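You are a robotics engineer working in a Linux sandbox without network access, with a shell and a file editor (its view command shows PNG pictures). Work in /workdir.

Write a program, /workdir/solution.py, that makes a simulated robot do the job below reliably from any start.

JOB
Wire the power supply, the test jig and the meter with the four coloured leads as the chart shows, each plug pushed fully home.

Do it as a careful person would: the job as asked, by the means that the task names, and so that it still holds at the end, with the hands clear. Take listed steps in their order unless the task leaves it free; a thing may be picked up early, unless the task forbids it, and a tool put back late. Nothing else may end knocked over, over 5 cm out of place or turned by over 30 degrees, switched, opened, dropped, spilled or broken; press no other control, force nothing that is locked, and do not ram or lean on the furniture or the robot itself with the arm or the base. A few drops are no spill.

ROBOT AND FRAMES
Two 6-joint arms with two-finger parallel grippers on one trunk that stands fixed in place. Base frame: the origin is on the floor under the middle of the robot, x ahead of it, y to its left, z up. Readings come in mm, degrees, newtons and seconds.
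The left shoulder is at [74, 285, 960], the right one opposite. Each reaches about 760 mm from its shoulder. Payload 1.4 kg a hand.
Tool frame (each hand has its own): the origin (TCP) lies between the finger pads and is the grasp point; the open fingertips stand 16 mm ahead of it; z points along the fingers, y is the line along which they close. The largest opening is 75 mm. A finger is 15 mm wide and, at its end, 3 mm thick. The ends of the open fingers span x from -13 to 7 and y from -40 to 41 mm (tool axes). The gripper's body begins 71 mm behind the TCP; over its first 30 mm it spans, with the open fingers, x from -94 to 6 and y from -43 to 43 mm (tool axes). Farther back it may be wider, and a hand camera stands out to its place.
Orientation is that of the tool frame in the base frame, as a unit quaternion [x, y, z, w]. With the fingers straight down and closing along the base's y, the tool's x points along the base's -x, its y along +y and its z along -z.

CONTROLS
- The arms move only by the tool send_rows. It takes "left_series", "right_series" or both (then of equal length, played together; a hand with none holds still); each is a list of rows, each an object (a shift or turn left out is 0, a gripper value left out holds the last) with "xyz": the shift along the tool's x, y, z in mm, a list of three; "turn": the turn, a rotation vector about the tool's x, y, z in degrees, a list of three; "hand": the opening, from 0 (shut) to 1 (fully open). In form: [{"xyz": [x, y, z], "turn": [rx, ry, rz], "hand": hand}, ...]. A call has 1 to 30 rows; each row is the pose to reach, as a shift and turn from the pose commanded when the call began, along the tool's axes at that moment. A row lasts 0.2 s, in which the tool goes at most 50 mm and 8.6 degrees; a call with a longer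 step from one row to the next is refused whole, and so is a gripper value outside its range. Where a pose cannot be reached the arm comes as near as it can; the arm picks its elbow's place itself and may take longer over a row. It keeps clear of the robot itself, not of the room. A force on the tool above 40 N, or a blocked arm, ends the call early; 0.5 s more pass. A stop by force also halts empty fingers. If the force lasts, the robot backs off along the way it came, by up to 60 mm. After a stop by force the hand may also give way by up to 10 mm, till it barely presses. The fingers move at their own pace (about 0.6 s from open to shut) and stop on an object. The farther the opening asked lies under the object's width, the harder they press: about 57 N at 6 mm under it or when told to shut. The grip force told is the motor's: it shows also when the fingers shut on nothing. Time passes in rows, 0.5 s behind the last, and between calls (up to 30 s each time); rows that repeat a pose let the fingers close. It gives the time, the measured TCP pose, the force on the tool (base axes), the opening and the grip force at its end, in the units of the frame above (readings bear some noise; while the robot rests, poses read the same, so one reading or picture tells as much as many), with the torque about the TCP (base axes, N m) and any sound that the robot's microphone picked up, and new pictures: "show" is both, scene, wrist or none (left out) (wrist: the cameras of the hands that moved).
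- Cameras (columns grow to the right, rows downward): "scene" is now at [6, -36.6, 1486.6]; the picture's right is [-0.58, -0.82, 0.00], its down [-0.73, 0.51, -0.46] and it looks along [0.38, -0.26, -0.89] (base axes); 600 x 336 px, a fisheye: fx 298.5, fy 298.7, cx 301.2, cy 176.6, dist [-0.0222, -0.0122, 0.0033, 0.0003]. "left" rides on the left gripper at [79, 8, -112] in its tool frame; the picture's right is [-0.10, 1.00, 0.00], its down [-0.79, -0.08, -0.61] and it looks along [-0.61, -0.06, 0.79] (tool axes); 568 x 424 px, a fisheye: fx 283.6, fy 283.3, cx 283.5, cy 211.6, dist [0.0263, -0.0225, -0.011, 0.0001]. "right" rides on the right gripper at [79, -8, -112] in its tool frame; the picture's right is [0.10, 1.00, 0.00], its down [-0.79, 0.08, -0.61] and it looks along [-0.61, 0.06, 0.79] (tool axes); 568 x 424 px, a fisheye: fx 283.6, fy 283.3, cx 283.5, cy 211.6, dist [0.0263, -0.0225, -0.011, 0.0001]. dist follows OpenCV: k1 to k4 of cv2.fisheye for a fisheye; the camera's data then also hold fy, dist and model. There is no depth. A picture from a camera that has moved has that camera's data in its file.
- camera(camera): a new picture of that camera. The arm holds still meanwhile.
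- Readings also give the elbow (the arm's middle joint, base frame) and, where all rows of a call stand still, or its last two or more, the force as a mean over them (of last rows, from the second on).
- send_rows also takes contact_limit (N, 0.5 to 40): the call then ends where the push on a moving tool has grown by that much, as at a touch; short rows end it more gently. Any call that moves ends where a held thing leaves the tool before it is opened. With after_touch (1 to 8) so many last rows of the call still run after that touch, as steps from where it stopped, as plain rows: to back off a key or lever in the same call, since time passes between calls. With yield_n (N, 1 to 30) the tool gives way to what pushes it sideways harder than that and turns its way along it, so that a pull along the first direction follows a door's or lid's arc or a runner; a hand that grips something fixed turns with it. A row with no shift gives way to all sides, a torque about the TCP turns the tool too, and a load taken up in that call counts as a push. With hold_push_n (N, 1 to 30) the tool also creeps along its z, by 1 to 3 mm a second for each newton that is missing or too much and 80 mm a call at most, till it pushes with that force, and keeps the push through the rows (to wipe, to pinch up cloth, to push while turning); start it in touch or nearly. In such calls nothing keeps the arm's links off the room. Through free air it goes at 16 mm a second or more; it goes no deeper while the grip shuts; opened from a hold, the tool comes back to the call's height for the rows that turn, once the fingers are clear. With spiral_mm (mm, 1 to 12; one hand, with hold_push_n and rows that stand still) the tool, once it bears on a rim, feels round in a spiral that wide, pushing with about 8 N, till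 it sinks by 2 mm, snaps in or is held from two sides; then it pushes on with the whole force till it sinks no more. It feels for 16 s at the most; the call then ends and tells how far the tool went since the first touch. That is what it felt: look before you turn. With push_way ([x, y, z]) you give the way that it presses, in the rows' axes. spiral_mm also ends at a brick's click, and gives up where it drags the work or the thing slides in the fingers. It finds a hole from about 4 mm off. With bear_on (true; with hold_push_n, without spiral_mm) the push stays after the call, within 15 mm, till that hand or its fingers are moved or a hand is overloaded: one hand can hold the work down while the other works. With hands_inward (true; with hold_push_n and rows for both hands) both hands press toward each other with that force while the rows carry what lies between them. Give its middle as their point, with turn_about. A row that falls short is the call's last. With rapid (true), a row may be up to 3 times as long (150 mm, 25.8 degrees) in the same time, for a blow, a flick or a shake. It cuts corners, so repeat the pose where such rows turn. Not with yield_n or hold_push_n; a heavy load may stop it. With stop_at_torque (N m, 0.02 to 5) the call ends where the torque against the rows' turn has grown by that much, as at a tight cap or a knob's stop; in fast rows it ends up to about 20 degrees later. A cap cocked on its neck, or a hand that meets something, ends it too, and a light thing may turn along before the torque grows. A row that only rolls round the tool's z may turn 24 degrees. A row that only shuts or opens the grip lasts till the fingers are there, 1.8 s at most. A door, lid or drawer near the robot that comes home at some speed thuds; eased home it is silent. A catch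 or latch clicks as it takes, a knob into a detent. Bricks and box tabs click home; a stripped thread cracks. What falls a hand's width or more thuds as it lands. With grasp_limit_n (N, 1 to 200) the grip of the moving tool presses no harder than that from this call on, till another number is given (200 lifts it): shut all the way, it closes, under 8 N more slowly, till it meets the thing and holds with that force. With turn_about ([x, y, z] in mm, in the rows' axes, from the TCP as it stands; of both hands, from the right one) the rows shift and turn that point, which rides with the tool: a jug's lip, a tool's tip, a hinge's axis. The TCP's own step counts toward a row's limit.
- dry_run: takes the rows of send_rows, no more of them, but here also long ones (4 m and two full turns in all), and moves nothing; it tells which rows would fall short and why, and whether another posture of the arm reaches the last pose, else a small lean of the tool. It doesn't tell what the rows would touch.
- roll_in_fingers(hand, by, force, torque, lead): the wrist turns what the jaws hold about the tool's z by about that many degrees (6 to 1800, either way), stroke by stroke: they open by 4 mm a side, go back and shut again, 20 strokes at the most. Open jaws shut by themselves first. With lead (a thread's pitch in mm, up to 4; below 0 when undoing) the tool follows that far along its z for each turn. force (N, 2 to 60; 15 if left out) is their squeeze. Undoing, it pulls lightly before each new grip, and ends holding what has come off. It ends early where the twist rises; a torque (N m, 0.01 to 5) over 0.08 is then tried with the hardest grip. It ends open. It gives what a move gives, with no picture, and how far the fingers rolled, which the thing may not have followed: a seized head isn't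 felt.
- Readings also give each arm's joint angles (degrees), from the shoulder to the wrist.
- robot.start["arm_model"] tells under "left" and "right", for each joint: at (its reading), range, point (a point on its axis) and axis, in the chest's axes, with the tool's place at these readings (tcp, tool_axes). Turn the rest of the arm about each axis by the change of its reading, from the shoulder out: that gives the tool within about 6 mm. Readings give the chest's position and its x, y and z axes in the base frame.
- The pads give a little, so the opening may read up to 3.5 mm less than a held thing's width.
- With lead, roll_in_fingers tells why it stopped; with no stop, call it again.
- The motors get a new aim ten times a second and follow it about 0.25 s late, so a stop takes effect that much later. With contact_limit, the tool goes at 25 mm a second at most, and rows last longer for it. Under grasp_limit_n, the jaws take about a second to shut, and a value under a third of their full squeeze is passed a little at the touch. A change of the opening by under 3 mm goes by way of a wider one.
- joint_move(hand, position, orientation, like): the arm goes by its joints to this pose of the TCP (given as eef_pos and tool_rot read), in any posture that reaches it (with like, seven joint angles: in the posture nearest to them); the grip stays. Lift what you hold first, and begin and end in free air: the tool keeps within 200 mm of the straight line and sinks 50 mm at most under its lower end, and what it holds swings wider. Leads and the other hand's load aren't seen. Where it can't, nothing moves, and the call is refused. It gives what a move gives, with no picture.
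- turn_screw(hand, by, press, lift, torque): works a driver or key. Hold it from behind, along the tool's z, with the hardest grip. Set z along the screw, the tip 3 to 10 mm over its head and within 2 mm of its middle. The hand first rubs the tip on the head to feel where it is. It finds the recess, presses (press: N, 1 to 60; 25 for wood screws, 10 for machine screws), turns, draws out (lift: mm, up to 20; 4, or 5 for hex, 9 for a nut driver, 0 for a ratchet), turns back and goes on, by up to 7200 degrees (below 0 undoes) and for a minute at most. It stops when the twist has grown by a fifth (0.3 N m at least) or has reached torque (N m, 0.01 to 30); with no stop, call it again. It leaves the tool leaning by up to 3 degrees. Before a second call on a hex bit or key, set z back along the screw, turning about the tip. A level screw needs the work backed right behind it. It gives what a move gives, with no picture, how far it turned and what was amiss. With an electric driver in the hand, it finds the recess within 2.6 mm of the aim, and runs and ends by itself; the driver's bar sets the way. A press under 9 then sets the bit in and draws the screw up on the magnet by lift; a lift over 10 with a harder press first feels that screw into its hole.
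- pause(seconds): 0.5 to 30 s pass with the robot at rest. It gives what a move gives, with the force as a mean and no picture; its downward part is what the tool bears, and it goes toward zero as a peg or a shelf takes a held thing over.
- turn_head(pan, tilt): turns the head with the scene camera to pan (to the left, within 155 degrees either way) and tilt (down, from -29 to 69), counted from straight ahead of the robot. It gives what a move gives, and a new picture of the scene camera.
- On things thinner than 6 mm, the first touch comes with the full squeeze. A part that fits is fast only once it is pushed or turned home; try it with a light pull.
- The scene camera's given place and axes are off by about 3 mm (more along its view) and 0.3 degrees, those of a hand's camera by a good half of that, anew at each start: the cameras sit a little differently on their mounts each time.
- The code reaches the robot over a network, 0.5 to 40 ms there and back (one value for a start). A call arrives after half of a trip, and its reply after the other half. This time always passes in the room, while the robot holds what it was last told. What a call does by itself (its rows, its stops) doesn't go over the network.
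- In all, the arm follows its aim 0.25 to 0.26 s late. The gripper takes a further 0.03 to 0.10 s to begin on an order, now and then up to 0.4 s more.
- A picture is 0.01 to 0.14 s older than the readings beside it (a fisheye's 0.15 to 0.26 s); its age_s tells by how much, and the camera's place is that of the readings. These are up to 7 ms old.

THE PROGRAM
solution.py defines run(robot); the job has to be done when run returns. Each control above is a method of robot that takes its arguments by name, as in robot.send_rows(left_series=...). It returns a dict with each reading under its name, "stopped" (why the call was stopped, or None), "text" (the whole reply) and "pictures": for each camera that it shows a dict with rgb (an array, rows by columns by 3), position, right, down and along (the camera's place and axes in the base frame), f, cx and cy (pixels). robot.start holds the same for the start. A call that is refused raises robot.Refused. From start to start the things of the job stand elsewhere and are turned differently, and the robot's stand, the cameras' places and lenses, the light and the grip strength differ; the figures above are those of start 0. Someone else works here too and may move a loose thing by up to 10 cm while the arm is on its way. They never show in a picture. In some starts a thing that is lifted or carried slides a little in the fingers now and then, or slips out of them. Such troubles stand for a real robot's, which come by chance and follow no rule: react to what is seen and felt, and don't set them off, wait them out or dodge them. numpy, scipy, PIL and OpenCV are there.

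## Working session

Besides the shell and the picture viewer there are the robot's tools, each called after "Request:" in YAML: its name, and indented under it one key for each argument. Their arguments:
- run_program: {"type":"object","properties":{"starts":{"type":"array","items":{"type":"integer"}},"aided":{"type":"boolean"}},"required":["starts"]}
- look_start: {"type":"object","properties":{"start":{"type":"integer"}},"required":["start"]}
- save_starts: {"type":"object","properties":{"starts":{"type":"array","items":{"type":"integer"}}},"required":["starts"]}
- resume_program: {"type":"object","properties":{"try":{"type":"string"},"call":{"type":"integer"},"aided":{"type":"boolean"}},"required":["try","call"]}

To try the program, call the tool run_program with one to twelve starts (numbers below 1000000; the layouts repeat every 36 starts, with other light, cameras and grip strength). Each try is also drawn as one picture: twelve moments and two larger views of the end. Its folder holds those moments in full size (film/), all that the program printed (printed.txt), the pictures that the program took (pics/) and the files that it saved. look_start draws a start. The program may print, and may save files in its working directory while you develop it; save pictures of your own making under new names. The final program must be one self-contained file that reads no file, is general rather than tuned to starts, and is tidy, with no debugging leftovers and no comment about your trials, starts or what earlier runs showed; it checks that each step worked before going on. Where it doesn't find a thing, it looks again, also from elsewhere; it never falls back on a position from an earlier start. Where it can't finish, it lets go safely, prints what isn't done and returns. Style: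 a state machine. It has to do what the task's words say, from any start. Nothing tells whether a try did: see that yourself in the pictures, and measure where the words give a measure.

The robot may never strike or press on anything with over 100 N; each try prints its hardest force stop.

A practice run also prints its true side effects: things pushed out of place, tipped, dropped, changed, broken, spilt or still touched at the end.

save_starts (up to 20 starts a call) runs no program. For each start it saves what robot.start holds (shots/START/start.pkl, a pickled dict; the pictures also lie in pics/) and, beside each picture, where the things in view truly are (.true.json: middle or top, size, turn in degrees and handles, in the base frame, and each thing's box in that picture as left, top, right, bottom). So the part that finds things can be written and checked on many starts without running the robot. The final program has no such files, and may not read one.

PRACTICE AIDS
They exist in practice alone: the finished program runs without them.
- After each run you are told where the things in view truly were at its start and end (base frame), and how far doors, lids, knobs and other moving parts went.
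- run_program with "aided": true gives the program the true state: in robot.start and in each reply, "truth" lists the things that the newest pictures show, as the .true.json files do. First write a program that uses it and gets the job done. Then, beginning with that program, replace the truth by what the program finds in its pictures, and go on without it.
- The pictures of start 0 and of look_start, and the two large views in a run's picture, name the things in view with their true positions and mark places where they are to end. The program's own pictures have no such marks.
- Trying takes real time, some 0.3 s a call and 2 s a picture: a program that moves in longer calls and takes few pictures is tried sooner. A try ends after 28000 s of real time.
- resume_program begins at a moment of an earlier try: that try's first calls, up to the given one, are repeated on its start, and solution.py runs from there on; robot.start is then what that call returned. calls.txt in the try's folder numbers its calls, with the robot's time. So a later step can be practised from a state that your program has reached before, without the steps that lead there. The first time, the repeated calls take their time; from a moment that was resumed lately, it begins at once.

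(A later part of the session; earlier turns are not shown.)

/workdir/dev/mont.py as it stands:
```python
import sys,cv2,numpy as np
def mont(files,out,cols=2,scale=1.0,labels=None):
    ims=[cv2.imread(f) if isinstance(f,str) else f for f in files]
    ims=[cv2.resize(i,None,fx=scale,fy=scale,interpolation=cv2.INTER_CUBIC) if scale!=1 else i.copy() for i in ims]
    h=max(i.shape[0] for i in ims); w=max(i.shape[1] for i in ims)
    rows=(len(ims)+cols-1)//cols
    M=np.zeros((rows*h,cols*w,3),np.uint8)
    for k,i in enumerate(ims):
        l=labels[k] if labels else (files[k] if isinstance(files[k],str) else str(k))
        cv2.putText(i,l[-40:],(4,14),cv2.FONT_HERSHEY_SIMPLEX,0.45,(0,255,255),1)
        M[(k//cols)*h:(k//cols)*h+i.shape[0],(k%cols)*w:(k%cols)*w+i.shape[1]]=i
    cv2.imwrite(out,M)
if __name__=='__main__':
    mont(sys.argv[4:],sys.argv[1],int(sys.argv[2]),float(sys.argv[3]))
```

```bash
cd /workdir; cat > dev/base.py <<'E'
import math, pickle, time
import numpy as np, cv2
from scipy.spatial.transform import Rotation as Rot

LOG=[]
def tool_rot(yaw, pitch, roll=0.0):
    down=np.array([[-1.,0,0],[0,1,0],[0,0,-1]])
    return (Rot.from_euler('z',yaw,degrees=True)*Rot.from_euler('x',roll,degrees=True)*Rot.from_euler('y',-pitch,degrees=True)).as_matrix()@down

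class R:
    def __init__(s,robot):
        s.robot=robot; s.last=robot.start; s.log=[('start',{},robot.start)]
    def call(s,name,**kw):
        r=getattr(s.robot,name)(**kw)
        s.log.append((name,kw,r))
        if 'left_eef_pos' in r: s.last=r
        return r
    def pose(s,h):
        return np.array(s.last[h+'_eef_pos']),Rot.from_quat(s.last[h+'_tool_rot']).as_matrix()
    def rows(s,h,p,Rm,hand=None,step=30,n=None):
        p0,R0=s.pose(h)
        d=R0.T@(np.array(p,float)-p0); w=Rot.from_matrix(R0.T@Rm).as_rotvec(degrees=True)
        n=n or max(1,int(math.ceil(max(np.linalg.norm(d)/step,np.linalg.norm(w)/6))))
        out=[]
        for i in range(1,n+1):
            r={'xyz':(d*i/n).tolist(),'turn':(w*i/n).tolist()}
            if hand is not None: r['hand']=hand
            out.append(r)
        return out
    def go(s,h,p,Rm,hand=None,step=30,**kw):
        r=s.call('send_rows',**{h+'_series':s.rows(h,p,Rm,hand,step)},**kw)
        p1,R1=s.pose(h)
        print(h,'go',np.round(p),'err',np.round(p1-p,1),np.round(Rot.from_matrix(R1@Rm.T).as_rotvec(degrees=True),1),'F',r[h+'_ft_force'],'q',r[h+'_joint angles'],r['stopped'],'t',r['t'])
        return r
    def save(s):
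        pickle.dump(s.log,open('log.pkl','wb'))
E
cat > dev/e1.py <<'E'
def run(robot):
    r=R(robot)
    try:
        r.go('left',[200,520,1000],tool_rot(45,0))
        r.go('right',[200,-520,1000],tool_rot(-45,0))
        a=r.call('turn_head',pan=0,tilt=45)
        print(a['text'])
        r.call('turn_head',pan=0,tilt=25)
        for h,ys in (('left',[330,180,50]),('right',[-330,-180,-50])):
            for y in ys:
                r.go(h,[400,y,880],tool_rot(0,35))
                r.go(h,[460,y,820],tool_rot(0,35))
                a=r.call('camera',camera=h)
            r.go(h,[400,y,880],tool_rot(0,35))
            r.go(h,[200,520*np.sign(ys[0]),1000],tool_rot(45*np.sign(ys[0]),0))
        print(a['text'])
    finally:
        r.save()
E
cat dev/base.py dev/e1.py > solution.py
```

```text
(no output)
```

Request:
run_program:
  starts: [0]
  aided: true

```text
start 0: the program ran to its end; ended at 39 s after 26 calls; force stops 0; side effects: none; picture: runs/004_start0/film.png
truly, at the start (base frame, mm): black test lead middle [229.0, 21.0, 735.0]; black plug middle [291.0, 138.0, 746.0], turned -62.0 degrees; black plug middle [362.0, 6.0, 747.0], turned -62.0 degrees; red test lead middle [284.0, -103.0, 743.0]; red plug middle [404.0, -43.0, 746.0], turned -96.0 degrees; red plug middle [384.0, -192.0, 747.0], turned -98.0 degrees; blue test lead middle [352.0, -237.0, 743.0]; blue plug middle [420.0, -121.0, 746.0], turned -65.0 degrees; blue plug middle [486.0, -255.0, 746.0], turned -64.0 degrees; yellow test lead middle [319.0, -383.0, 743.0]; yellow plug middle [452.0, -362.0, 746.0], turned -115.0 degrees; yellow plug middle [389.0, -498.0, 746.0], turned -115.0 degrees; spool of purple wire middle [545.0, -560.0, 763.0], turned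 -90.0 degrees; spool of grey wire middle [545.0, -645.0, 763.0], turned -90.0 degrees
truly, at the end (base frame, mm): black test lead middle [229.0, 21.0, 735.0]; black plug middle [291.0, 138.0, 746.0], turned -62.0 degrees; black plug middle [362.0, 6.0, 747.0], turned -62.0 degrees; red test lead middle [284.0, -103.0, 743.0]; red plug middle [404.0, -43.0, 746.0], turned -96.0 degrees; red plug middle [384.0, -192.0, 747.0], turned -98.0 degrees; blue test lead middle [352.0, -237.0, 743.0]; blue plug middle [420.0, -121.0, 746.0], turned -65.0 degrees; blue plug middle [486.0, -255.0, 746.0], turned -64.0 degrees; yellow test lead middle [319.0, -383.0, 743.0]; yellow plug middle [452.0, -362.0, 746.0], turned -115.0 degrees; yellow plug middle [389.0, -498.0, 746.0], turned -115.0 degrees; carton of cable ties middle [545.0, 445.0, 760.0], turned -93.0 degrees; spool of purple wire middle [545.0, -560.0, 763.0], turned -90.0 degrees; spool of grey wire middle [545.0, -645.0, 763.0], turned -90.0 degrees
right_opening: 75.0
right_gripper_force: 0.0
right_joint angles: [-55.3, 5.9, 0.0, 94.2, 79.5, 90.3, -11.5]
right_elbow: [86.9, -339.0, 1223.0]
chest position: [0.1, 0.1, 960.1]
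chest axes: [[1.0, 0.0, 0.0], [0.0, 1.0, 0.0], [0.0, 0.0, 1.0]]
head pan, tilt: [0.0, 45.1]
left go [400 330 880] err [-2.7  2.8  4.5] [-1.2  0.6  0.2] F [0.2, 0.8, 3.6] q [-7.3, -0.7, 0.0, 131.9, 14.7, 85.0, -5.2] None t 11.3
left go [460 330 820] err [-7.   1.2 -6.9] [ 0.3  0.8 -0.5] F [-5.8, 1.0, 1.0] q [-5.2, 20.1, 0.0, 126.5, -0.7, 87.0, -5.0] None t 12.4
left go [400 180 880] err [  6.7  -1.6 -13.4] [ 1.  -0.7 -2.1] F [0.1, 0.6, -5.5] q [23.2, 7.6, 0.0, 127.9, 10.8, 102.9, 16.8] None t 14.2
left go [460 180 820] err [-5.1  5.9 13.2] [ 1.  -0.2  2. ] F [-7.1, 0.3, 0.4] q [19.6, 20.7, 0.0, 119.8, 6.6, 103.2, 17.4] None t 15.4
left go [400  50 880] err [ 9.7 -3.6 -2. ] [-1.7 -0.8 -1.4] F [-1.7, 2.1, -3.7] q [40.7, 20.7, 0.0, 107.5, 21.9, 110.7, 34.3] None t 17.1
left go [460  50 820] err [-12.1   6.5   6.4] [0.6 0.9 1.8] F [-6.9, 4.2, 0.4] q [36.7, 32.5, 0.0, 101.8, 18.1, 110.9, 33.1] None t 18.3
left go [400  50 880] err [18.7 -9.1  0.5] [-1.4 -1.7 -1. ] F [6.8, -3.3, 0.3] q [40.8, 22.3, 0.0, 104.9, 22.3, 111.5, 34.2] None t 19.4
left go [ 200  520 1000] err [-9.3  0.2  6.4] [ 1.9 -1.   1.7] F [-1.9, -5.5, -4.2] q [-57.3, 4.2, 0.0, 93.9, 79.8, 90.2, -10.7] None t 23.7
right go [ 400 -330  880] err [ 2.3 -3.6  6.4] [ 1.2  1.  -0.6] F [0.7, -1.7, 2.7] q [-7.2, 0.4, 0.0, 130.0, 15.9, 85.3, -4.8] None t 26.5
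right go [ 460 -330  820] err [-11.8  -1.7  -7.3] [0.1 1.6 0.4] F [-6.7, -0.1, 0.5] q [-5.5, 19.7, 0.0, 126.8, 0.3, 86.7, -4.9] None t 27.6
right go [ 400 -180  880] err [ 11.6   2.6 -10.3] [-0.7 -1.1  1.4] F [-0.2, -1.6, -4.9] q [23.1, 8.0, 0.0, 126.8, 11.2, 103.1, 17.5] None t 29.3
right go [ 460 -180  820] err [-8.9 -5.7  9.8] [-0.8 -0.1 -2.7] F [-7.1, 0.2, -0.3] q [19.8, 20.5, 0.0, 120.8, 5.9, 103.4, 18.3] None t 30.5
right go [400 -50 880] err [ 7.6  4.  -1.8] [ 1.3 -1.3  2.2] F [-2.6, -3.8, -3.2] q [41.0, 20.2, 0.0, 108.4, 21.0, 110.8, 33.5] None t 32.2
right go [460 -50 820] err [-7.9 -6.1  5.1] [-1.1  0.7 -2.4] F [-7.5, -4.3, 1.0] q [36.6, 33.5, 0.0, 100.6, 18.5, 111.4, 33.3] None t 33.3
right go [400 -50 880] err [20.8  8.2 -1.4] [ 1.4 -1.9  1.3] F [6.9, 4.4, 0.4] q [40.5, 22.5, 0.0, 105.3, 21.4, 111.3, 33.6] None t 34.5
right go [ 200 -520 1000] err [-12.1   1.5   8.4] [-0.8 -0.2 -1.2] F [-3.5, 7.4, -5.8] q [-57.5, 4.7, 0.0, 93.1, 81.4, 90.3, -11.3] None t 38.9
taken
```

```bash
cd /workdir; ls runs/004_start0 runs/004_start0/pics; cat runs/004_start0/calls.txt | head -8; cd runs/004_start0/pics; python3 ../../../dev/mont.py /workdir/v/a.png 1 2 $(ls *scene.png | tail -2);  python3 - <<'E'
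import cv2,glob,sys
sys.path.insert(0,'/workdir/dev')
from mont import mont
fs=sorted(glob.glob('*left.png'))[-3:]+sorted(glob.glob('*right.png'))[-3:][::-1]
mont([cv2.imread(f)[::-1,::-1].copy() for f in fs],'/workdir/v/b.png',3,1.15,fs)
E
```

```text
runs/004_start0:
calls.txt
film
film.png
log.pkl
pics
printed.txt
solution.py

runs/004_start0/pics:
000_left.json
000_left.png
000_right.json
000_right.png
000_scene.json
000_scene.png
004_scene.json
004_scene.png
005_scene.json
005_scene.png
008_left.json
008_left.png
012_left.json
012_left.png
015_left.json
015_left.png
022_right.json
022_right.png
025_right.json
025_right.png
029_right.json
029_right.png
1 4.0 s send_rows
2 6.1 s send_rows
3 7.5 s turn_head
4 8.8 s turn_head
5 11.3 s send_rows
6 12.4 s send_rows
7 12.4 s camera
8 14.2 s send_rows
```

View /workdir/v/a.png

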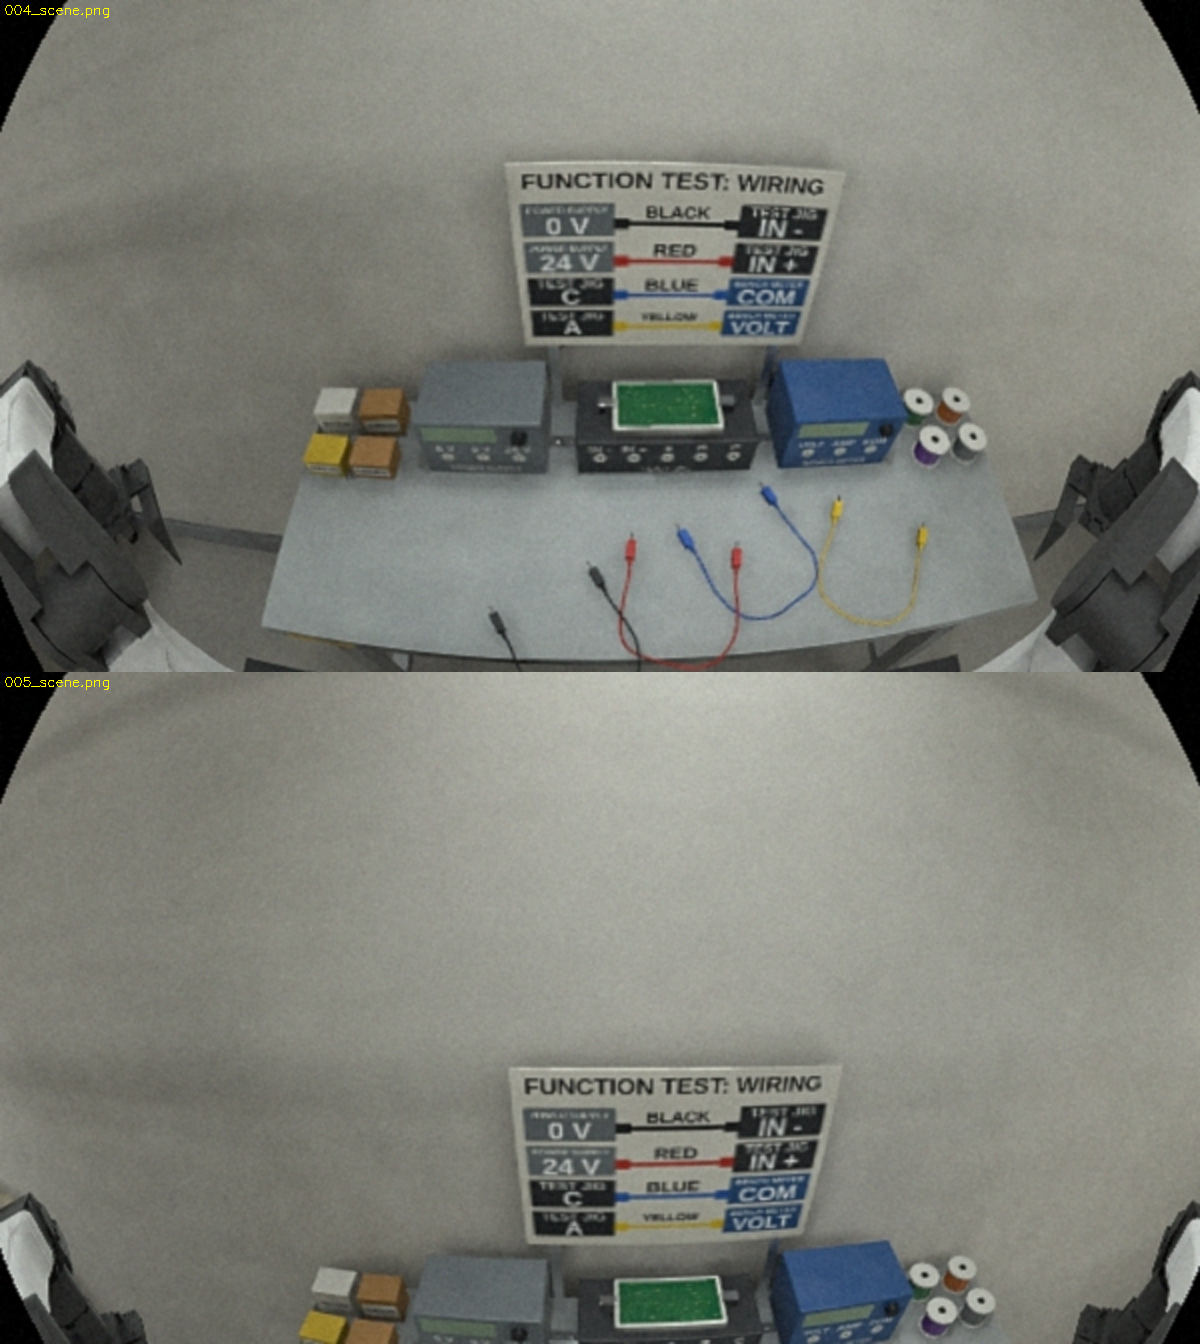

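View /workdir/v/b.png

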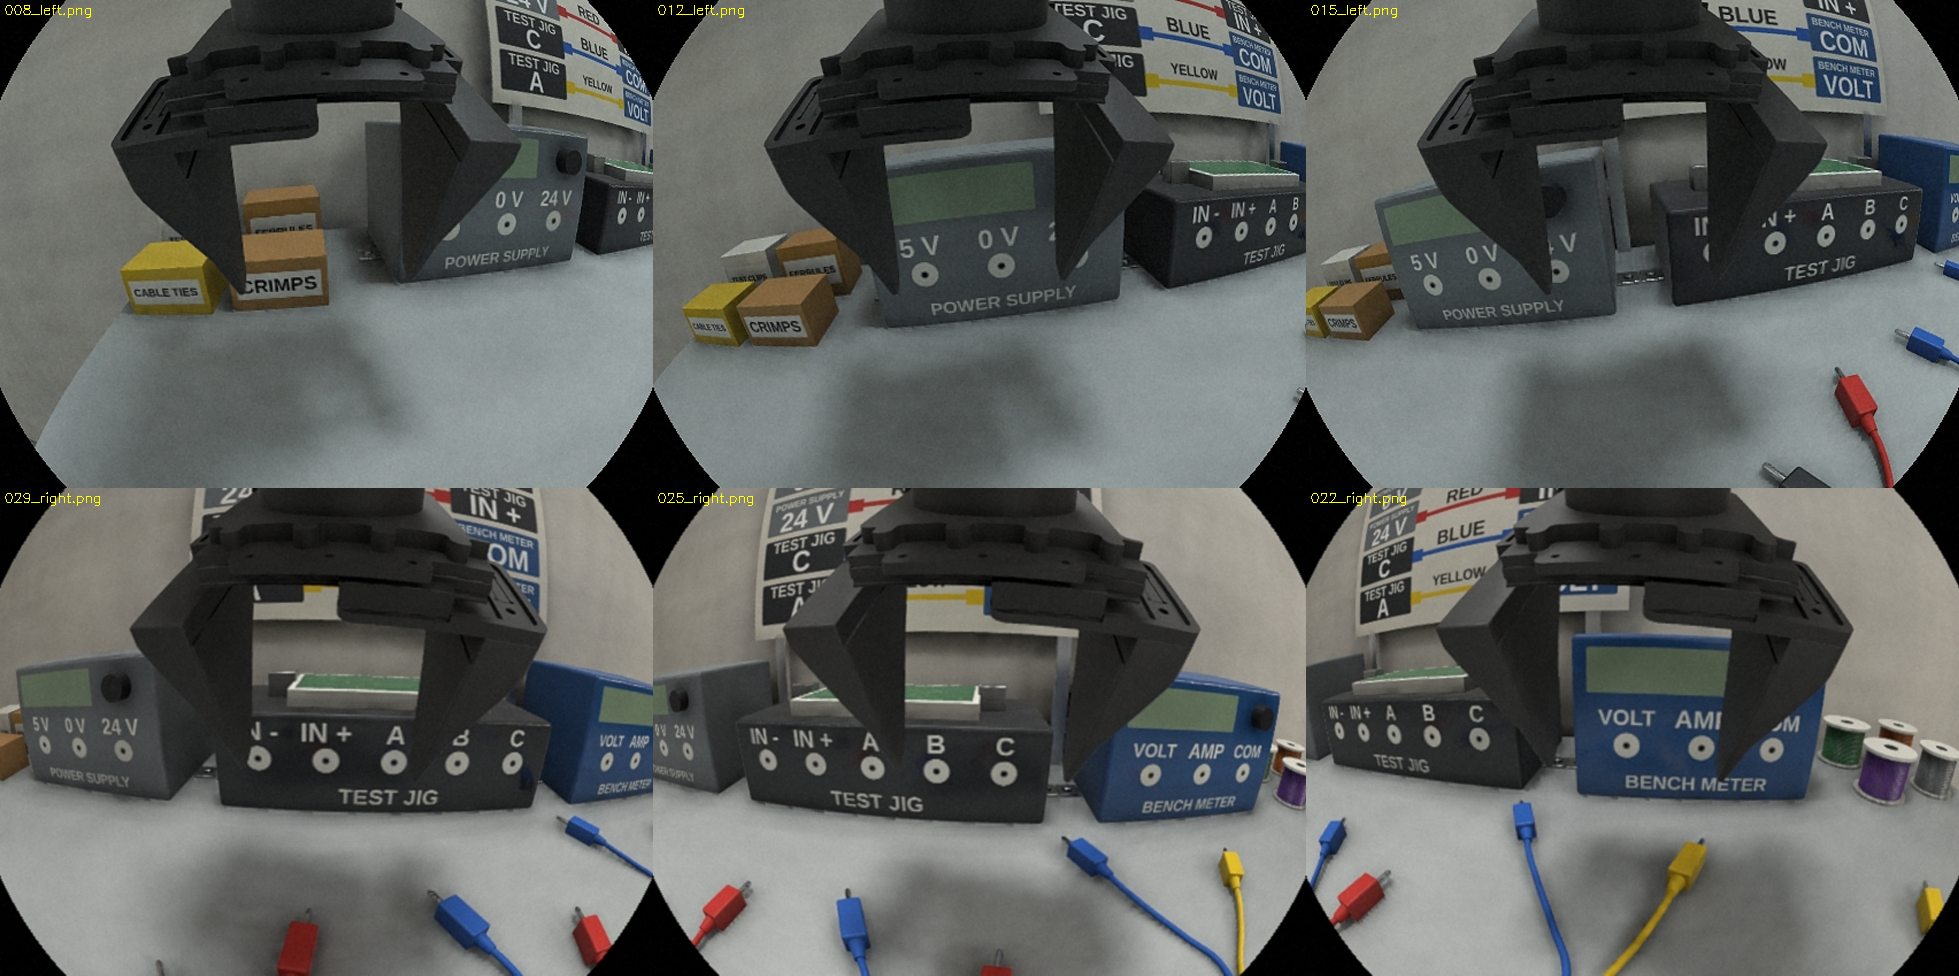

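```bash
cd /workdir; cat > dev/e2.py <<'E'
def run(robot):
    r=R(robot)
    try:
        r.call('send_rows',left_series=r.rows('left',[200,520,1000],tool_rot(45,0),n=25),right_series=r.rows('right',[200,-520,1000],tool_rot(-45,0),n=25))
        a=r.call('turn_head',pan=0,tilt=52)
        r.call('send_rows',left_series=r.rows('left',[420,170,900],tool_rot(0,35),n=20),right_series=r.rows('right',[420,-170,900],tool_rot(0,35),n=20),show='wrist')
    finally:
        r.save()
E
cat dev/base.py dev/e2.py > solution.py; fc-list | head; find / -name "*.ttf" -o -name "*.otf" 2>/dev/null | head; python3 -c "import PIL; print(PIL.__version__); from PIL import features; print(features.check('freetype2'))"; python3 --version; python3 -c "import matplotlib"
```

```text
12.3.0
True
Python 3.13.15bash: fc-list: command not found
Traceback (most recent call last):
  File "<string>", line 1, in <module>
    import matplotlib
ModuleNotFoundError: No module named 'matplotlib'
```

Request:
run_program:
  starts: [1,2,3,4,5,6]
  aided: true

```text
start 1: the program ran to its end; ended at 11 s after 3 calls; force stops 0; side effects: none; picture: runs/005_start1/film.png
truly, at the start (base frame, mm): black test lead middle [351.0, 235.0, 743.0]; black plug middle [482.0, 265.0, 746.0], turned -111.0 degrees; black plug middle [428.0, 125.0, 746.0], turned -111.0 degrees; red test lead middle [284.0, -26.0, 744.0]; red plug middle [384.0, 62.0, 746.0], turned -84.0 degrees; red plug middle [406.0, -85.0, 746.0], turned -82.0 degrees; blue test lead middle [309.0, -54.0, 743.0]; blue plug middle [440.0, -17.0, 746.0], turned -107.0 degrees; blue plug middle [390.0, -159.0, 746.0], turned -108.0 degrees; yellow test lead middle [310.0, -240.0, 743.0]; yellow plug middle [444.0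, -234.0, 746.0], turned -121.0 degrees; yellow plug middle [366.0, -362.0, 746.0], turned -121.0 degrees
truly, at the end (base frame, mm): black test lead middle [351.0, 235.0, 743.0]; black plug middle [482.0, 265.0, 746.0], turned -111.0 degrees; black plug middle [428.0, 125.0, 746.0], turned -111.0 degrees; red test lead middle [284.0, -26.0, 744.0]; red plug middle [384.0, 62.0, 746.0], turned -84.0 degrees; red plug middle [406.0, -85.0, 746.0], turned -82.0 degrees; blue test lead middle [309.0, -54.0, 743.0]; blue plug middle [440.0, -17.0, 746.0], turned -107.0 degrees; blue plug middle [390.0, -159.0, 746.0], turned -108.0 degrees; yellow test lead middle [310.0, -240.0, 743.0]; yellow plug middle [444.0, -234.0, 746.0], turned -121.0 degrees; yellow plug middle [366.0, -362.0, 746.0], turned -121.0 degrees; spool of purple wire middle [545.0, -460.0, 763.0], turned -90.0 degrees; carton of crimps middle [545.0, 460.0, 760.0], turned -91.0 degrees; spool of green wire middle [630.0, -460.0, 763.0], turned -90.0 degrees; carton of ferrules middle [630.0, 460.0, 770.0], turned -87.0 degrees

start 2: the program ran to its end; ended at 11 s after 3 calls; force stops 0; side effects: none; picture: runs/005_start2/film.png
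truly, at the start (base frame, mm): black test lead middle [231.0, 186.0, 738.0]; black plug middle [331.0, 275.0, 746.0], turned -83.0 degrees; black plug middle [352.0, 127.0, 747.0], turned -82.0 degrees; red test lead middle [329.0, 76.0, 743.0]; red plug middle [427.0, 168.0, 746.0], turned -80.0 degrees; red plug middle [452.0, 20.0, 746.0], turned -80.0 degrees; blue test lead middle [305.0, -119.0, 743.0]; blue plug middle [371.0, -10.0, 746.0], turned -61.0 degrees; blue plug middle [444.0, -141.0, 746.0], turned -61.0 degrees; yellow test lead middle [232.0, -268.0, 738.0]; yellow plug middle [345.0, -195.0, 746.0], turned -91.0 degrees; yellow plug middle [342.0, -345.0, 746.0], turned -91.0 degrees
truly, at the end (base frame, mm): black test lead middle [231.0, 186.0, 738.0]; black plug middle [331.0, 275.0, 746.0], turned -83.0 degrees; black plug middle [352.0, 127.0, 747.0], turned -82.0 degrees; red test lead middle [329.0, 76.0, 743.0]; red plug middle [427.0, 168.0, 746.0], turned -80.0 degrees; red plug middle [452.0, 20.0, 746.0], turned -80.0 degrees; blue test lead middle [305.0, -119.0, 743.0]; blue plug middle [371.0, -10.0, 746.0], turned -61.0 degrees; blue plug middle [444.0, -141.0, 746.0], turned -61.0 degrees; yellow test lead middle [232.0, -268.0, 738.0]; yellow plug middle [345.0, -195.0, 746.0], turned -91.0 degrees; yellow plug middle [342.0, -345.0, 746.0], turned -91.0 degrees; spool of purple wire middle [545.0, -460.0, 763.0], turned -90.0 degrees; carton of crimps middle [545.0, 460.0, 760.0], turned -91.0 degrees; spool of green wire middle [630.0, -460.0, 763.0], turned -90.0 degrees; carton of ferrules middle [630.0, 460.0, 770.0], turned -87.0 degrees

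start 3: the program ran to its end; ended at 11 s after 3 calls; force stops 0; side effects: none; picture: runs/005_start3/film.png
truly, at the start (base frame, mm): black test lead middle [368.0, 188.0, 744.0]; black plug middle [486.0, 254.0, 746.0], turned -95.0 degrees; black plug middle [473.0, 105.0, 746.0], turned -95.0 degrees; red test lead middle [324.0, 72.0, 743.0]; red plug middle [417.0, 169.0, 746.0], turned -78.0 degrees; red plug middle [449.0, 23.0, 746.0], turned -78.0 degrees; blue test lead middle [340.0, -121.0, 743.0]; blue plug middle [431.0, -23.0, 746.0], turned -77.0 degrees; blue plug middle [466.0, -169.0, 746.0], turned -77.0 degrees; yellow test lead middle [296.0, -306.0, 743.0]; yellow plug middle [382.0, -202.0, 746.0], turned -74.0 degrees; yellow plug middle [424.0, -346.0, 746.0], turned -74.0 degrees
truly, at the end (base frame, mm): black test lead middle [368.0, 188.0, 744.0]; black plug middle [486.0, 254.0, 746.0], turned -95.0 degrees; black plug middle [473.0, 105.0, 746.0], turned -95.0 degrees; red test lead middle [324.0, 72.0, 743.0]; red plug middle [417.0, 169.0, 746.0], turned -78.0 degrees; red plug middle [449.0, 23.0, 746.0], turned -78.0 degrees; blue test lead middle [340.0, -121.0, 743.0]; blue plug middle [431.0, -23.0, 746.0], turned -77.0 degrees; blue plug middle [466.0, -169.0, 746.0], turned -77.0 degrees; yellow test lead middle [296.0, -306.0, 743.0]; yellow plug middle [382.0, -202.0, 746.0], turned -74.0 degrees; yellow plug middle [424.0, -346.0, 746.0], turned -74.0 degrees; carton of crimps middle [545.0, 460.0, 760.0], turned -91.0 degrees; spool of purple wire middle [545.0, -460.0, 763.0], turned -90.0 degrees; carton of ferrules middle [630.0, 460.0, 770.0], turned -87.0 degrees; spool of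 green wire middle [630.0, -460.0, 763.0], turned -90.0 degrees

start 4: the program ran to its end; ended at 12 s after 3 calls; force stops 0; side effects: none; picture: runs/005_start4/film.png
truly, at the start (base frame, mm): black test lead middle [306.0, 231.0, 743.0]; black plug middle [433.0, 277.0, 746.0], turned -104.0 degrees; black plug middle [397.0, 131.0, 746.0], turned -104.0 degrees; red test lead middle [324.0, -124.0, 744.0]; red plug middle [418.0, -28.0, 746.0], turned -78.0 degrees; red plug middle [448.0, -175.0, 746.0], turned -78.0 degrees; blue test lead middle [287.0, -223.0, 743.0]; blue plug middle [381.0, -128.0, 746.0], turned -79.0 degrees; blue plug middle [411.0, -275.0, 746.0], turned -79.0 degrees; yellow test lead middle [336.0, -372.0, 743.0]; yellow plug middle [465.0, -337.0, 746.0], turned -109.0 degrees; yellow plug middle [417.0, -479.0, 746.0], turned -109.0 degrees
truly, at the end (base frame, mm): black test lead middle [306.0, 231.0, 743.0]; black plug middle [433.0, 277.0, 746.0], turned -104.0 degrees; black plug middle [397.0, 131.0, 746.0], turned -104.0 degrees; red test lead middle [324.0, -124.0, 744.0]; red plug middle [418.0, -28.0, 746.0], turned -78.0 degrees; red plug middle [448.0, -175.0, 746.0], turned -78.0 degrees; blue test lead middle [287.0, -223.0, 743.0]; blue plug middle [381.0, -128.0, 746.0], turned -79.0 degrees; blue plug middle [411.0, -275.0, 746.0], turned -79.0 degrees; yellow test lead middle [336.0, -372.0, 743.0]; yellow plug middle [465.0, -337.0, 746.0], turned -109.0 degrees; yellow plug middle [417.0, -479.0, 746.0], turned -109.0 degrees; carton of crimps middle [545.0, 360.0, 760.0], turned -91.0 degrees; carton of ferrules middle [630.0, 360.0, 770.0], turned -87.0 degrees;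 carton of cable ties middle [545.0, 445.0, 760.0], turned -93.0 degrees; carton of test clips middle [630.0, 445.0, 770.0], turned -89.0 degrees

start 5: the program ran to its end; ended at 11 s after 3 calls; force stops 0; side effects: none; picture: runs/005_start5/film.png
truly, at the start (base frame, mm): black test lead middle [348.0, 353.0, 743.0]; black plug middle [468.0, 413.0, 746.0], turned -97.0 degrees; black plug middle [449.0, 265.0, 746.0], turned -97.0 degrees; red test lead middle [281.0, -45.0, 743.0]; red plug middle [348.0, 71.0, 746.0], turned -62.0 degrees; red plug middle [413.0, -60.0, 746.0], turned -63.0 degrees; blue test lead middle [314.0, -50.0, 743.0]; blue plug middle [446.0, -3.0, 746.0], turned -105.0 degrees; blue plug middle [395.0, -150.0, 746.0], turned -99.0 degrees; yellow test lead middle [284.0, -278.0, 743.0]; yellow plug middle [401.0, -213.0, 746.0], turned -95.0 degrees; yellow plug middle [388.0, -363.0, 746.0], turned -95.0 degrees
truly, at the end (base frame, mm): black test lead middle [348.0, 353.0, 743.0]; black plug middle [468.0, 413.0, 746.0], turned -97.0 degrees; black plug middle [449.0, 265.0, 746.0], turned -97.0 degrees; red test lead middle [281.0, -45.0, 743.0]; red plug middle [348.0, 71.0, 746.0], turned -62.0 degrees; red plug middle [413.0, -60.0, 746.0], turned -63.0 degrees; blue test lead middle [314.0, -50.0, 743.0]; blue plug middle [446.0, -3.0, 746.0], turned -105.0 degrees; blue plug middle [395.0, -150.0, 746.0], turned -99.0 degrees; yellow test lead middle [284.0, -278.0, 743.0]; yellow plug middle [401.0, -213.0, 746.0], turned -95.0 degrees; yellow plug middle [388.0, -363.0, 746.0], turned -95.0 degrees; carton of crimps middle [545.0, 460.0, 760.0], turned -91.0 degrees; spool of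 purple wire middle [545.0, -460.0, 763.0], turned -90.0 degrees; carton of ferrules middle [630.0, 460.0, 770.0], turned -87.0 degrees; spool of green wire middle [630.0, -460.0, 763.0], turned -90.0 degrees

start 6: the program ran to its end; ended at 11 s after 3 calls; force stops 0; side effects: none; picture: runs/005_start6/film.png
truly, at the start (base frame, mm): black test lead middle [296.0, 296.0, 743.0]; black plug middle [430.0, 303.0, 746.0], turned -121.0 degrees; black plug middle [353.0, 174.0, 746.0], turned -121.0 degrees; red test lead middle [315.0, -60.0, 744.0]; red plug middle [416.0, 30.0, 746.0], turned -82.0 degrees; red plug middle [435.0, -119.0, 746.0], turned -83.0 degrees; blue test lead middle [242.0, -118.0, 743.0]; blue plug middle [368.0, -74.0, 746.0], turned -106.0 degrees; blue plug middle [330.0, -220.0, 747.0], turned -104.0 degrees; yellow test lead middle [287.0, -263.0, 743.0]; yellow plug middle [417.0, -227.0, 746.0], turned -108.0 degrees; yellow plug middle [370.0, -369.0, 746.0], turned -108.0 degrees
truly, at the end (base frame, mm): black test lead middle [296.0, 296.0, 743.0]; black plug middle [430.0, 303.0, 746.0], turned -121.0 degrees; black plug middle [353.0, 174.0, 746.0], turned -121.0 degrees; red test lead middle [315.0, -60.0, 744.0]; red plug middle [416.0, 30.0, 746.0], turned -82.0 degrees; red plug middle [435.0, -119.0, 746.0], turned -83.0 degrees; blue test lead middle [242.0, -118.0, 743.0]; blue plug middle [368.0, -74.0, 746.0], turned -106.0 degrees; blue plug middle [330.0, -220.0, 747.0], turned -104.0 degrees; yellow test lead middle [287.0, -263.0, 743.0]; yellow plug middle [417.0, -227.0, 746.0], turned -108.0 degrees; yellow plug middle [370.0, -369.0, 746.0], turned -108.0 degrees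; carton of crimps middle [495.0, 410.0, 760.0], turned -91.0 degrees; carton of ferrules middle [580.0, 410.0, 770.0], turned -87.0 degrees; carton of cable ties middle [495.0, 495.0, 760.0], turned -93.0 degrees; spool of purple wire middle [495.0, -510.0, 763.0], turned -90.0 degrees
```

```bash
cd /workdir; cat > dev/cam.py <<'E'
import numpy as np, cv2, pickle
def cam_R(p): 
    M=np.array([p['right'],p['down'],p['along']],float).T
    u,_,vt=np.linalg.svd(M); return u@vt
def proj_c(p,X):
    X=np.asarray(X,float); r=np.hypot(X[...,0],X[...,1]); th=np.arctan2(r,X[...,2]); k=p['dist']; t2=th*th
    d=th*(1+t2*(k[0]+t2*(k[1]+t2*(k[2]+t2*k[3]))))/np.maximum(r,1e-9)
    return np.stack([p['cx']+p['f']*d*X[...,0],p['cy']+p['fy']*d*X[...,1]],-1)
def proj(p,X): return proj_c(p,(np.asarray(X,float)-p['position'])@cam_R(p))
def ray_c(p,uv):
    uv=np.asarray(uv,float); x=(uv[...,0]-p['cx'])/p['f']; y=(uv[...,1]-p['cy'])/p['fy']; d=np.hypot(x,y); k=p['dist']; th=d.copy()
    for _ in range(8):
        t2=th*th; th=d/(1+t2*(k[0]+t2*(k[1]+t2*(k[2]+t2*k[3]))))
    s=np.sin(th)/np.maximum(d,1e-9)
    return np.stack([x*s,y*s,np.cos(th)],-1)
def ray(p,uv): return ray_c(p,uv)@cam_R(p).T
def rect(p,o,a,b,na,nb):
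    i,j=np.meshgrid(np.arange(na),np.arange(nb))
    uv=proj(p,np.array(o,float)+i[...,None]*np.array(a,float)+j[...,None]*np.array(b,float)).astype(np.float32)
    return cv2.remap(p['rgb'],uv[...,0],uv[...,1],cv2.INTER_CUBIC)
def load(d): return pickle.load(open(d+'/log.pkl','rb'))
def pics(log,cam): return [r['pictures'][cam] for n,k,r in log if cam in r.get('pictures',{})]
def bgr(i): return np.ascontiguousarray(i[...,::-1])
E
python3 - <<'E'
import sys; sys.path.insert(0,'dev')
from cam import *; from mont import mont
ims=[]
for s in range(1,7):
    L=load(f'runs/005_start{s}')
    p=pics(L,'scene')[-1]
    ims.append(bgr(p['rgb'][20:290,100:500]))
mont(ims,'v/a.png',3,1.6)
ims=[]
for s in range(36):
    p=pickle.load(open(f'shots/{s}/start.pkl','rb'))['pictures']['scene']
    ims.append(bgr(rect(p,[740,350,1200],[0,-2.5,0],[0,0,-2.5],280,170)))
mont(ims,'v/b.png',6,1)
E
```

```text
(no output)
```

View /workdir/v/a.png

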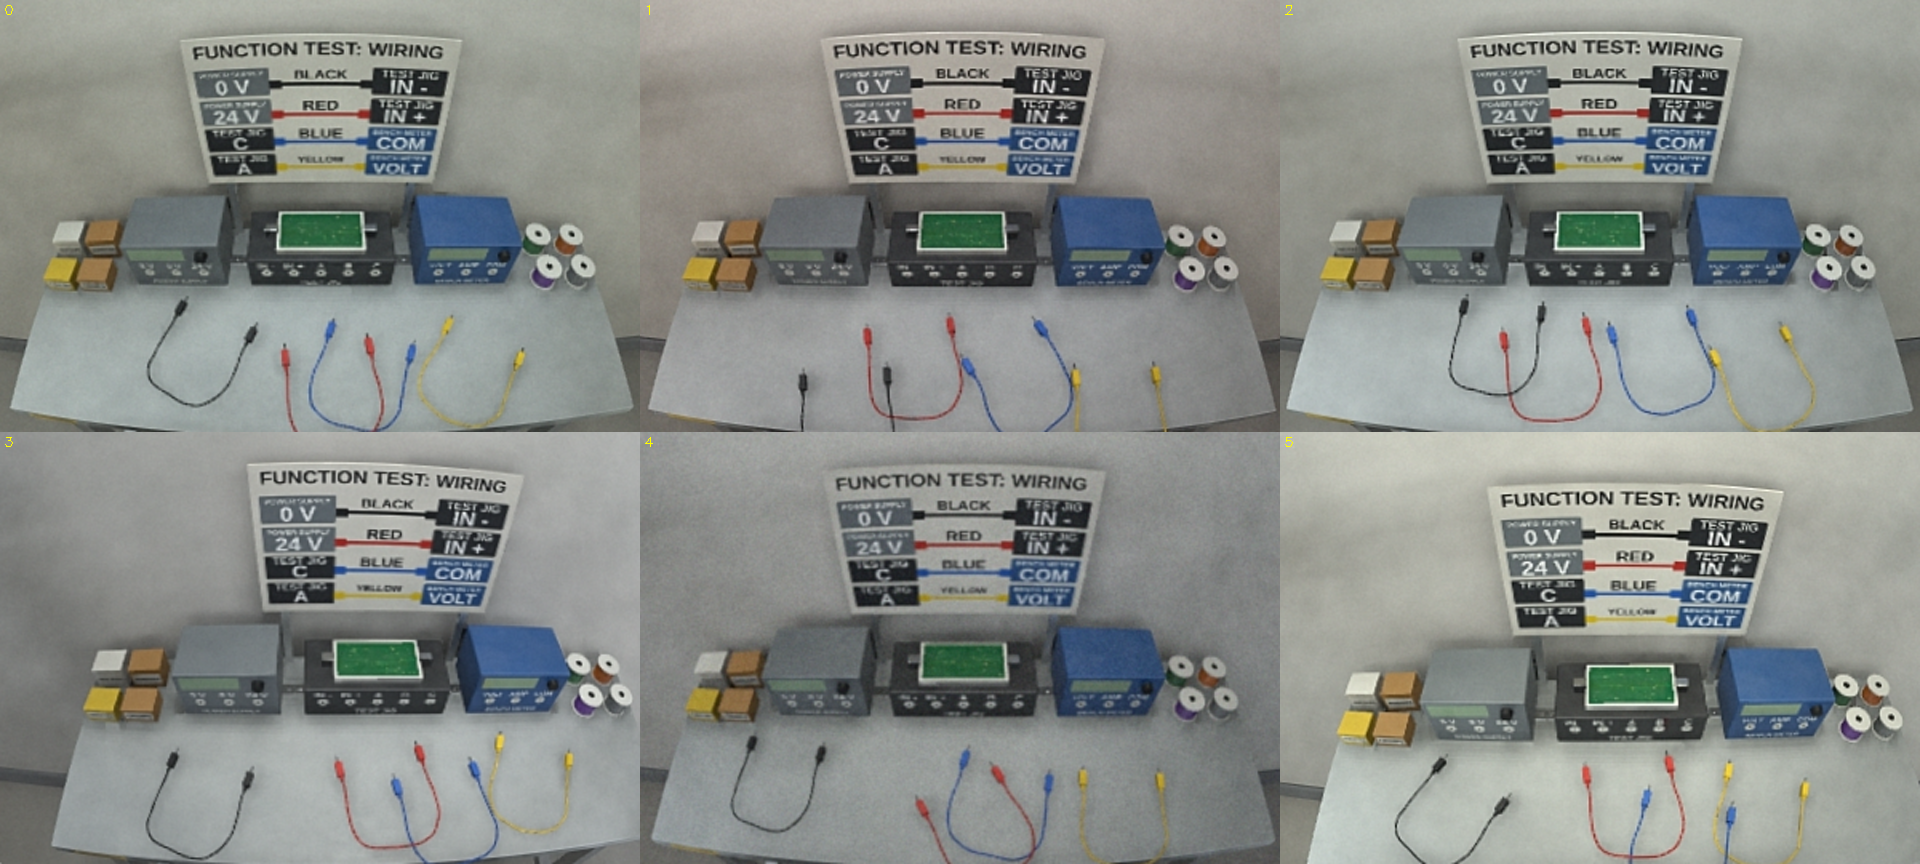

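View /workdir/v/b.png

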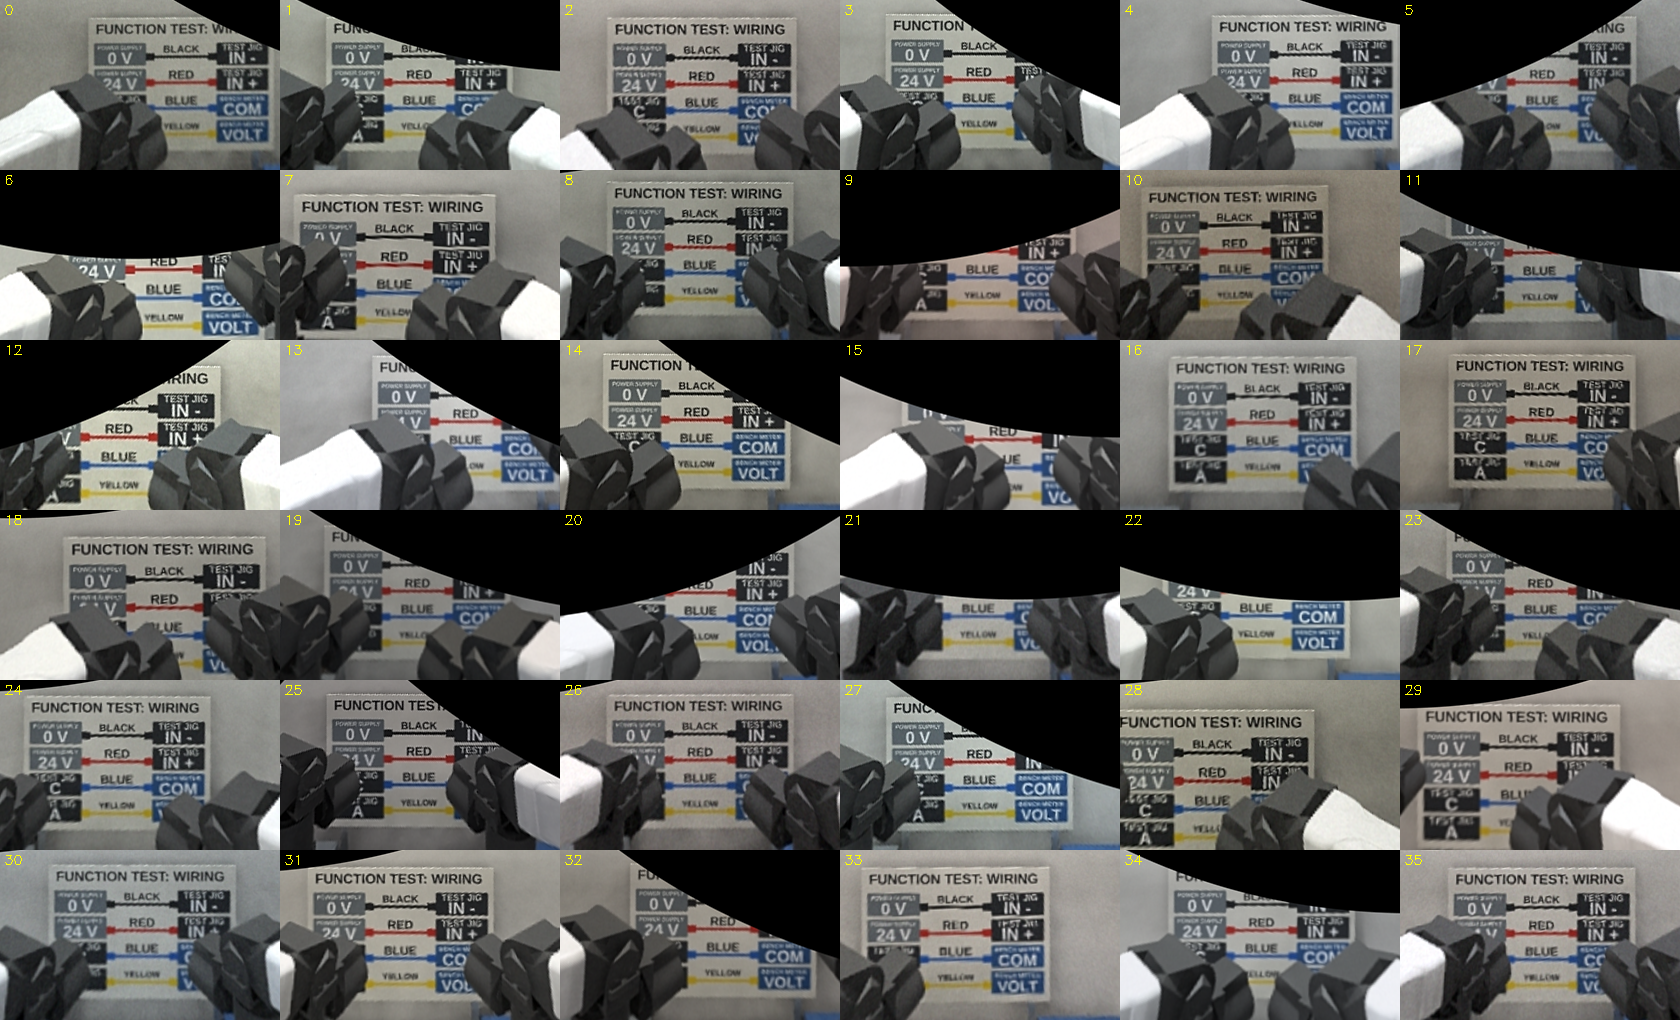

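```bash
cd /workdir; python3 - <<'E'
import sys; sys.path.insert(0,'dev')
from cam import *; from mont import mont
L=load('runs/004_start0')
p=pics(L,'scene')[1]
top=bgr(rect(p,[760,450,740],[0,-0.6,0],[-0.6,0,0],1800,500))
for x in range(500,760,20):
    v=int((760-x)/0.6); cv2.line(top,(0,v),(14,v),(0,0,255),1); cv2.putText(top,str(x),(16,v+4),0,0.4,(0,0,255),1)
ims=[top[200:]]
fr=bgr(rect(p,[560,450,880],[0,-0.6,0],[0,0,-0.6],1800,260))
for y in range(-600,450,50):
    u=int((450-y)/0.6); cv2.line(fr,(u,0),(u,10),(0,0,255),1); cv2.putText(fr,str(y),(u-10,22),0,0.4,(0,0,255),1)
for z in range(740,880,20):
    v=int((880-z)/0.6); cv2.line(fr,(0,v),(14,v),(0,0,255),1); cv2.putText(fr,str(z),(16,v+4),0,0.4,(0,0,255),1)
ims.append(fr)
w=pics(L,'right')[-1]['rgb'][::-1,::-1]
a=cv2.resize(bgr(w[190:290,220:420]),None,fx=4.5,fy=4.5,interpolation=cv2.INTER_CUBIC)
b=cv2.resize(bgr(w[324:424,230:430]),None,fx=4.5,fy=4.5,interpolation=cv2.INTER_CUBIC)
ims.append(np.hstack([a,b]))
cv2.imwrite('v/a.png',np.vstack(ims))
print([ (k) for k in L[7][2].keys()])
print(L[7][2]['truth'] if 'truth' in L[7][2] else None)
E
```

```text
['stopped', 'text', 'taken', 'truth', 'pictures']
[{'name': 'black test lead', 'centre': [229.0, 21.0, 735.0], 'corners': [[212.0, -45.0, 739.0], [341.0, -5.0, 747.0], [269.0, 127.0, 747.0], [167.0, 59.0, 718.0]], 'top_z': 747.0}, {'name': 'black plug', 'centre': [291.0, 138.0, 746.0], 'size': [13.0, 13.0, 52.0], 'yaw': -62.0, 'tilt': 90, 'foot_top_z': [740.0, 753.0]}, {'name': 'black plug', 'centre': [362.0, 6.0, 747.0], 'size': [13.0, 13.0, 52.0], 'yaw': -62.0, 'tilt': 89, 'foot_top_z': [740.0, 753.0]}, {'name': 'red test lead', 'centre': [284.0, -103.0, 743.0], 'corners': [[361.0, -189.0, 747.0], [380.0, -40.0, 746.0], [259.0, -33.0, 742.0], [234.0, -153.0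, 742.0]], 'top_z': 747.0}, {'name': 'red plug', 'centre': [404.0, -43.0, 746.0], 'size': [13.0, 13.0, 52.0], 'yaw': -96.0, 'tilt': 90, 'foot_top_z': [740.0, 753.0]}, {'name': 'red plug', 'centre': [384.0, -192.0, 747.0], 'size': [13.0, 13.0, 52.0], 'yaw': -98.0, 'tilt': 89, 'foot_top_z': [740.0, 753.0]}, {'name': 'blue test lead', 'centre': [352.0, -237.0, 743.0], 'corners': [[347.0, -308.0, 742.0], [464.0, -266.0, 746.0], [398.0, -131.0, 746.0], [292.0, -197.0, 742.0]], 'top_z': 746.0}, {'name': 'blue plug', 'centre': [420.0, -121.0, 746.0], 'size': [13.0, 13.0, 52.0], 'yaw': -65.0, 'tilt': 90, 'foot_top_z': [740.0, 753.0]}, {'name': 'blue plug', 'centre': [486.0, -255.0, 746.0], 'size': [13.0, 13.0, 52.0], 'yaw': -64.0, 'tilt': 90, 'foot_top_z': [740.0, 753.0]}, {'name': 'yellow test lead', 'centre': [319.0, -383.0, 743.0], 'corners': [[367.0, -488.0, 746.0], [431.0, -352.0, 746.0], [312.0, -313.0, 742.0], [261.0, -424.0, 742.0]], 'top_z': 746.0}, {'name': 'yellow plug', 'centre': [452.0, -362.0, 746.0], 'size': [13.0, 13.0, 52.0], 'yaw': -115.0, 'tilt': 90, 'foot_top_z': [740.0, 753.0]}, {'name': 'yellow plug', 'centre': [389.0, -498.0, 746.0], 'size': [13.0, 13.0, 52.0], 'yaw': -115.0, 'tilt': 90, 'foot_top_z': [740.0, 753.0]}, {'name': 'carton of crimps', 'centre': [545.0, 360.0, 760.0], 'size': [70.0, 55.0, 40.0], 'yaw': -91.0, 'tilt': 0, 'foot_top_z': [740.0, 780.0]}, {'name': 'carton of cable ties', 'centre': [545.0, 445.0, 760.0], 'size': [70.0, 55.0, 40.0], 'yaw': -93.0, 'tilt': 0, 'foot_top_z': [740.0, 780.0]}, {'name': 'carton of ferrules', 'centre': [630.0, 360.0, 770.0], 'size': [70.0, 55.0, 60.0], 'yaw': -87.0, 'tilt': 0, 'foot_top_z': [740.0, 800.0]}, {'name': 'carton of test clips', 'centre': [630.0, 445.0, 770.0], 'size': [70.0, 55.0, 60.0], 'yaw': -89.0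, 'tilt': 0, 'foot_top_z': [740.0, 800.0]}]
```

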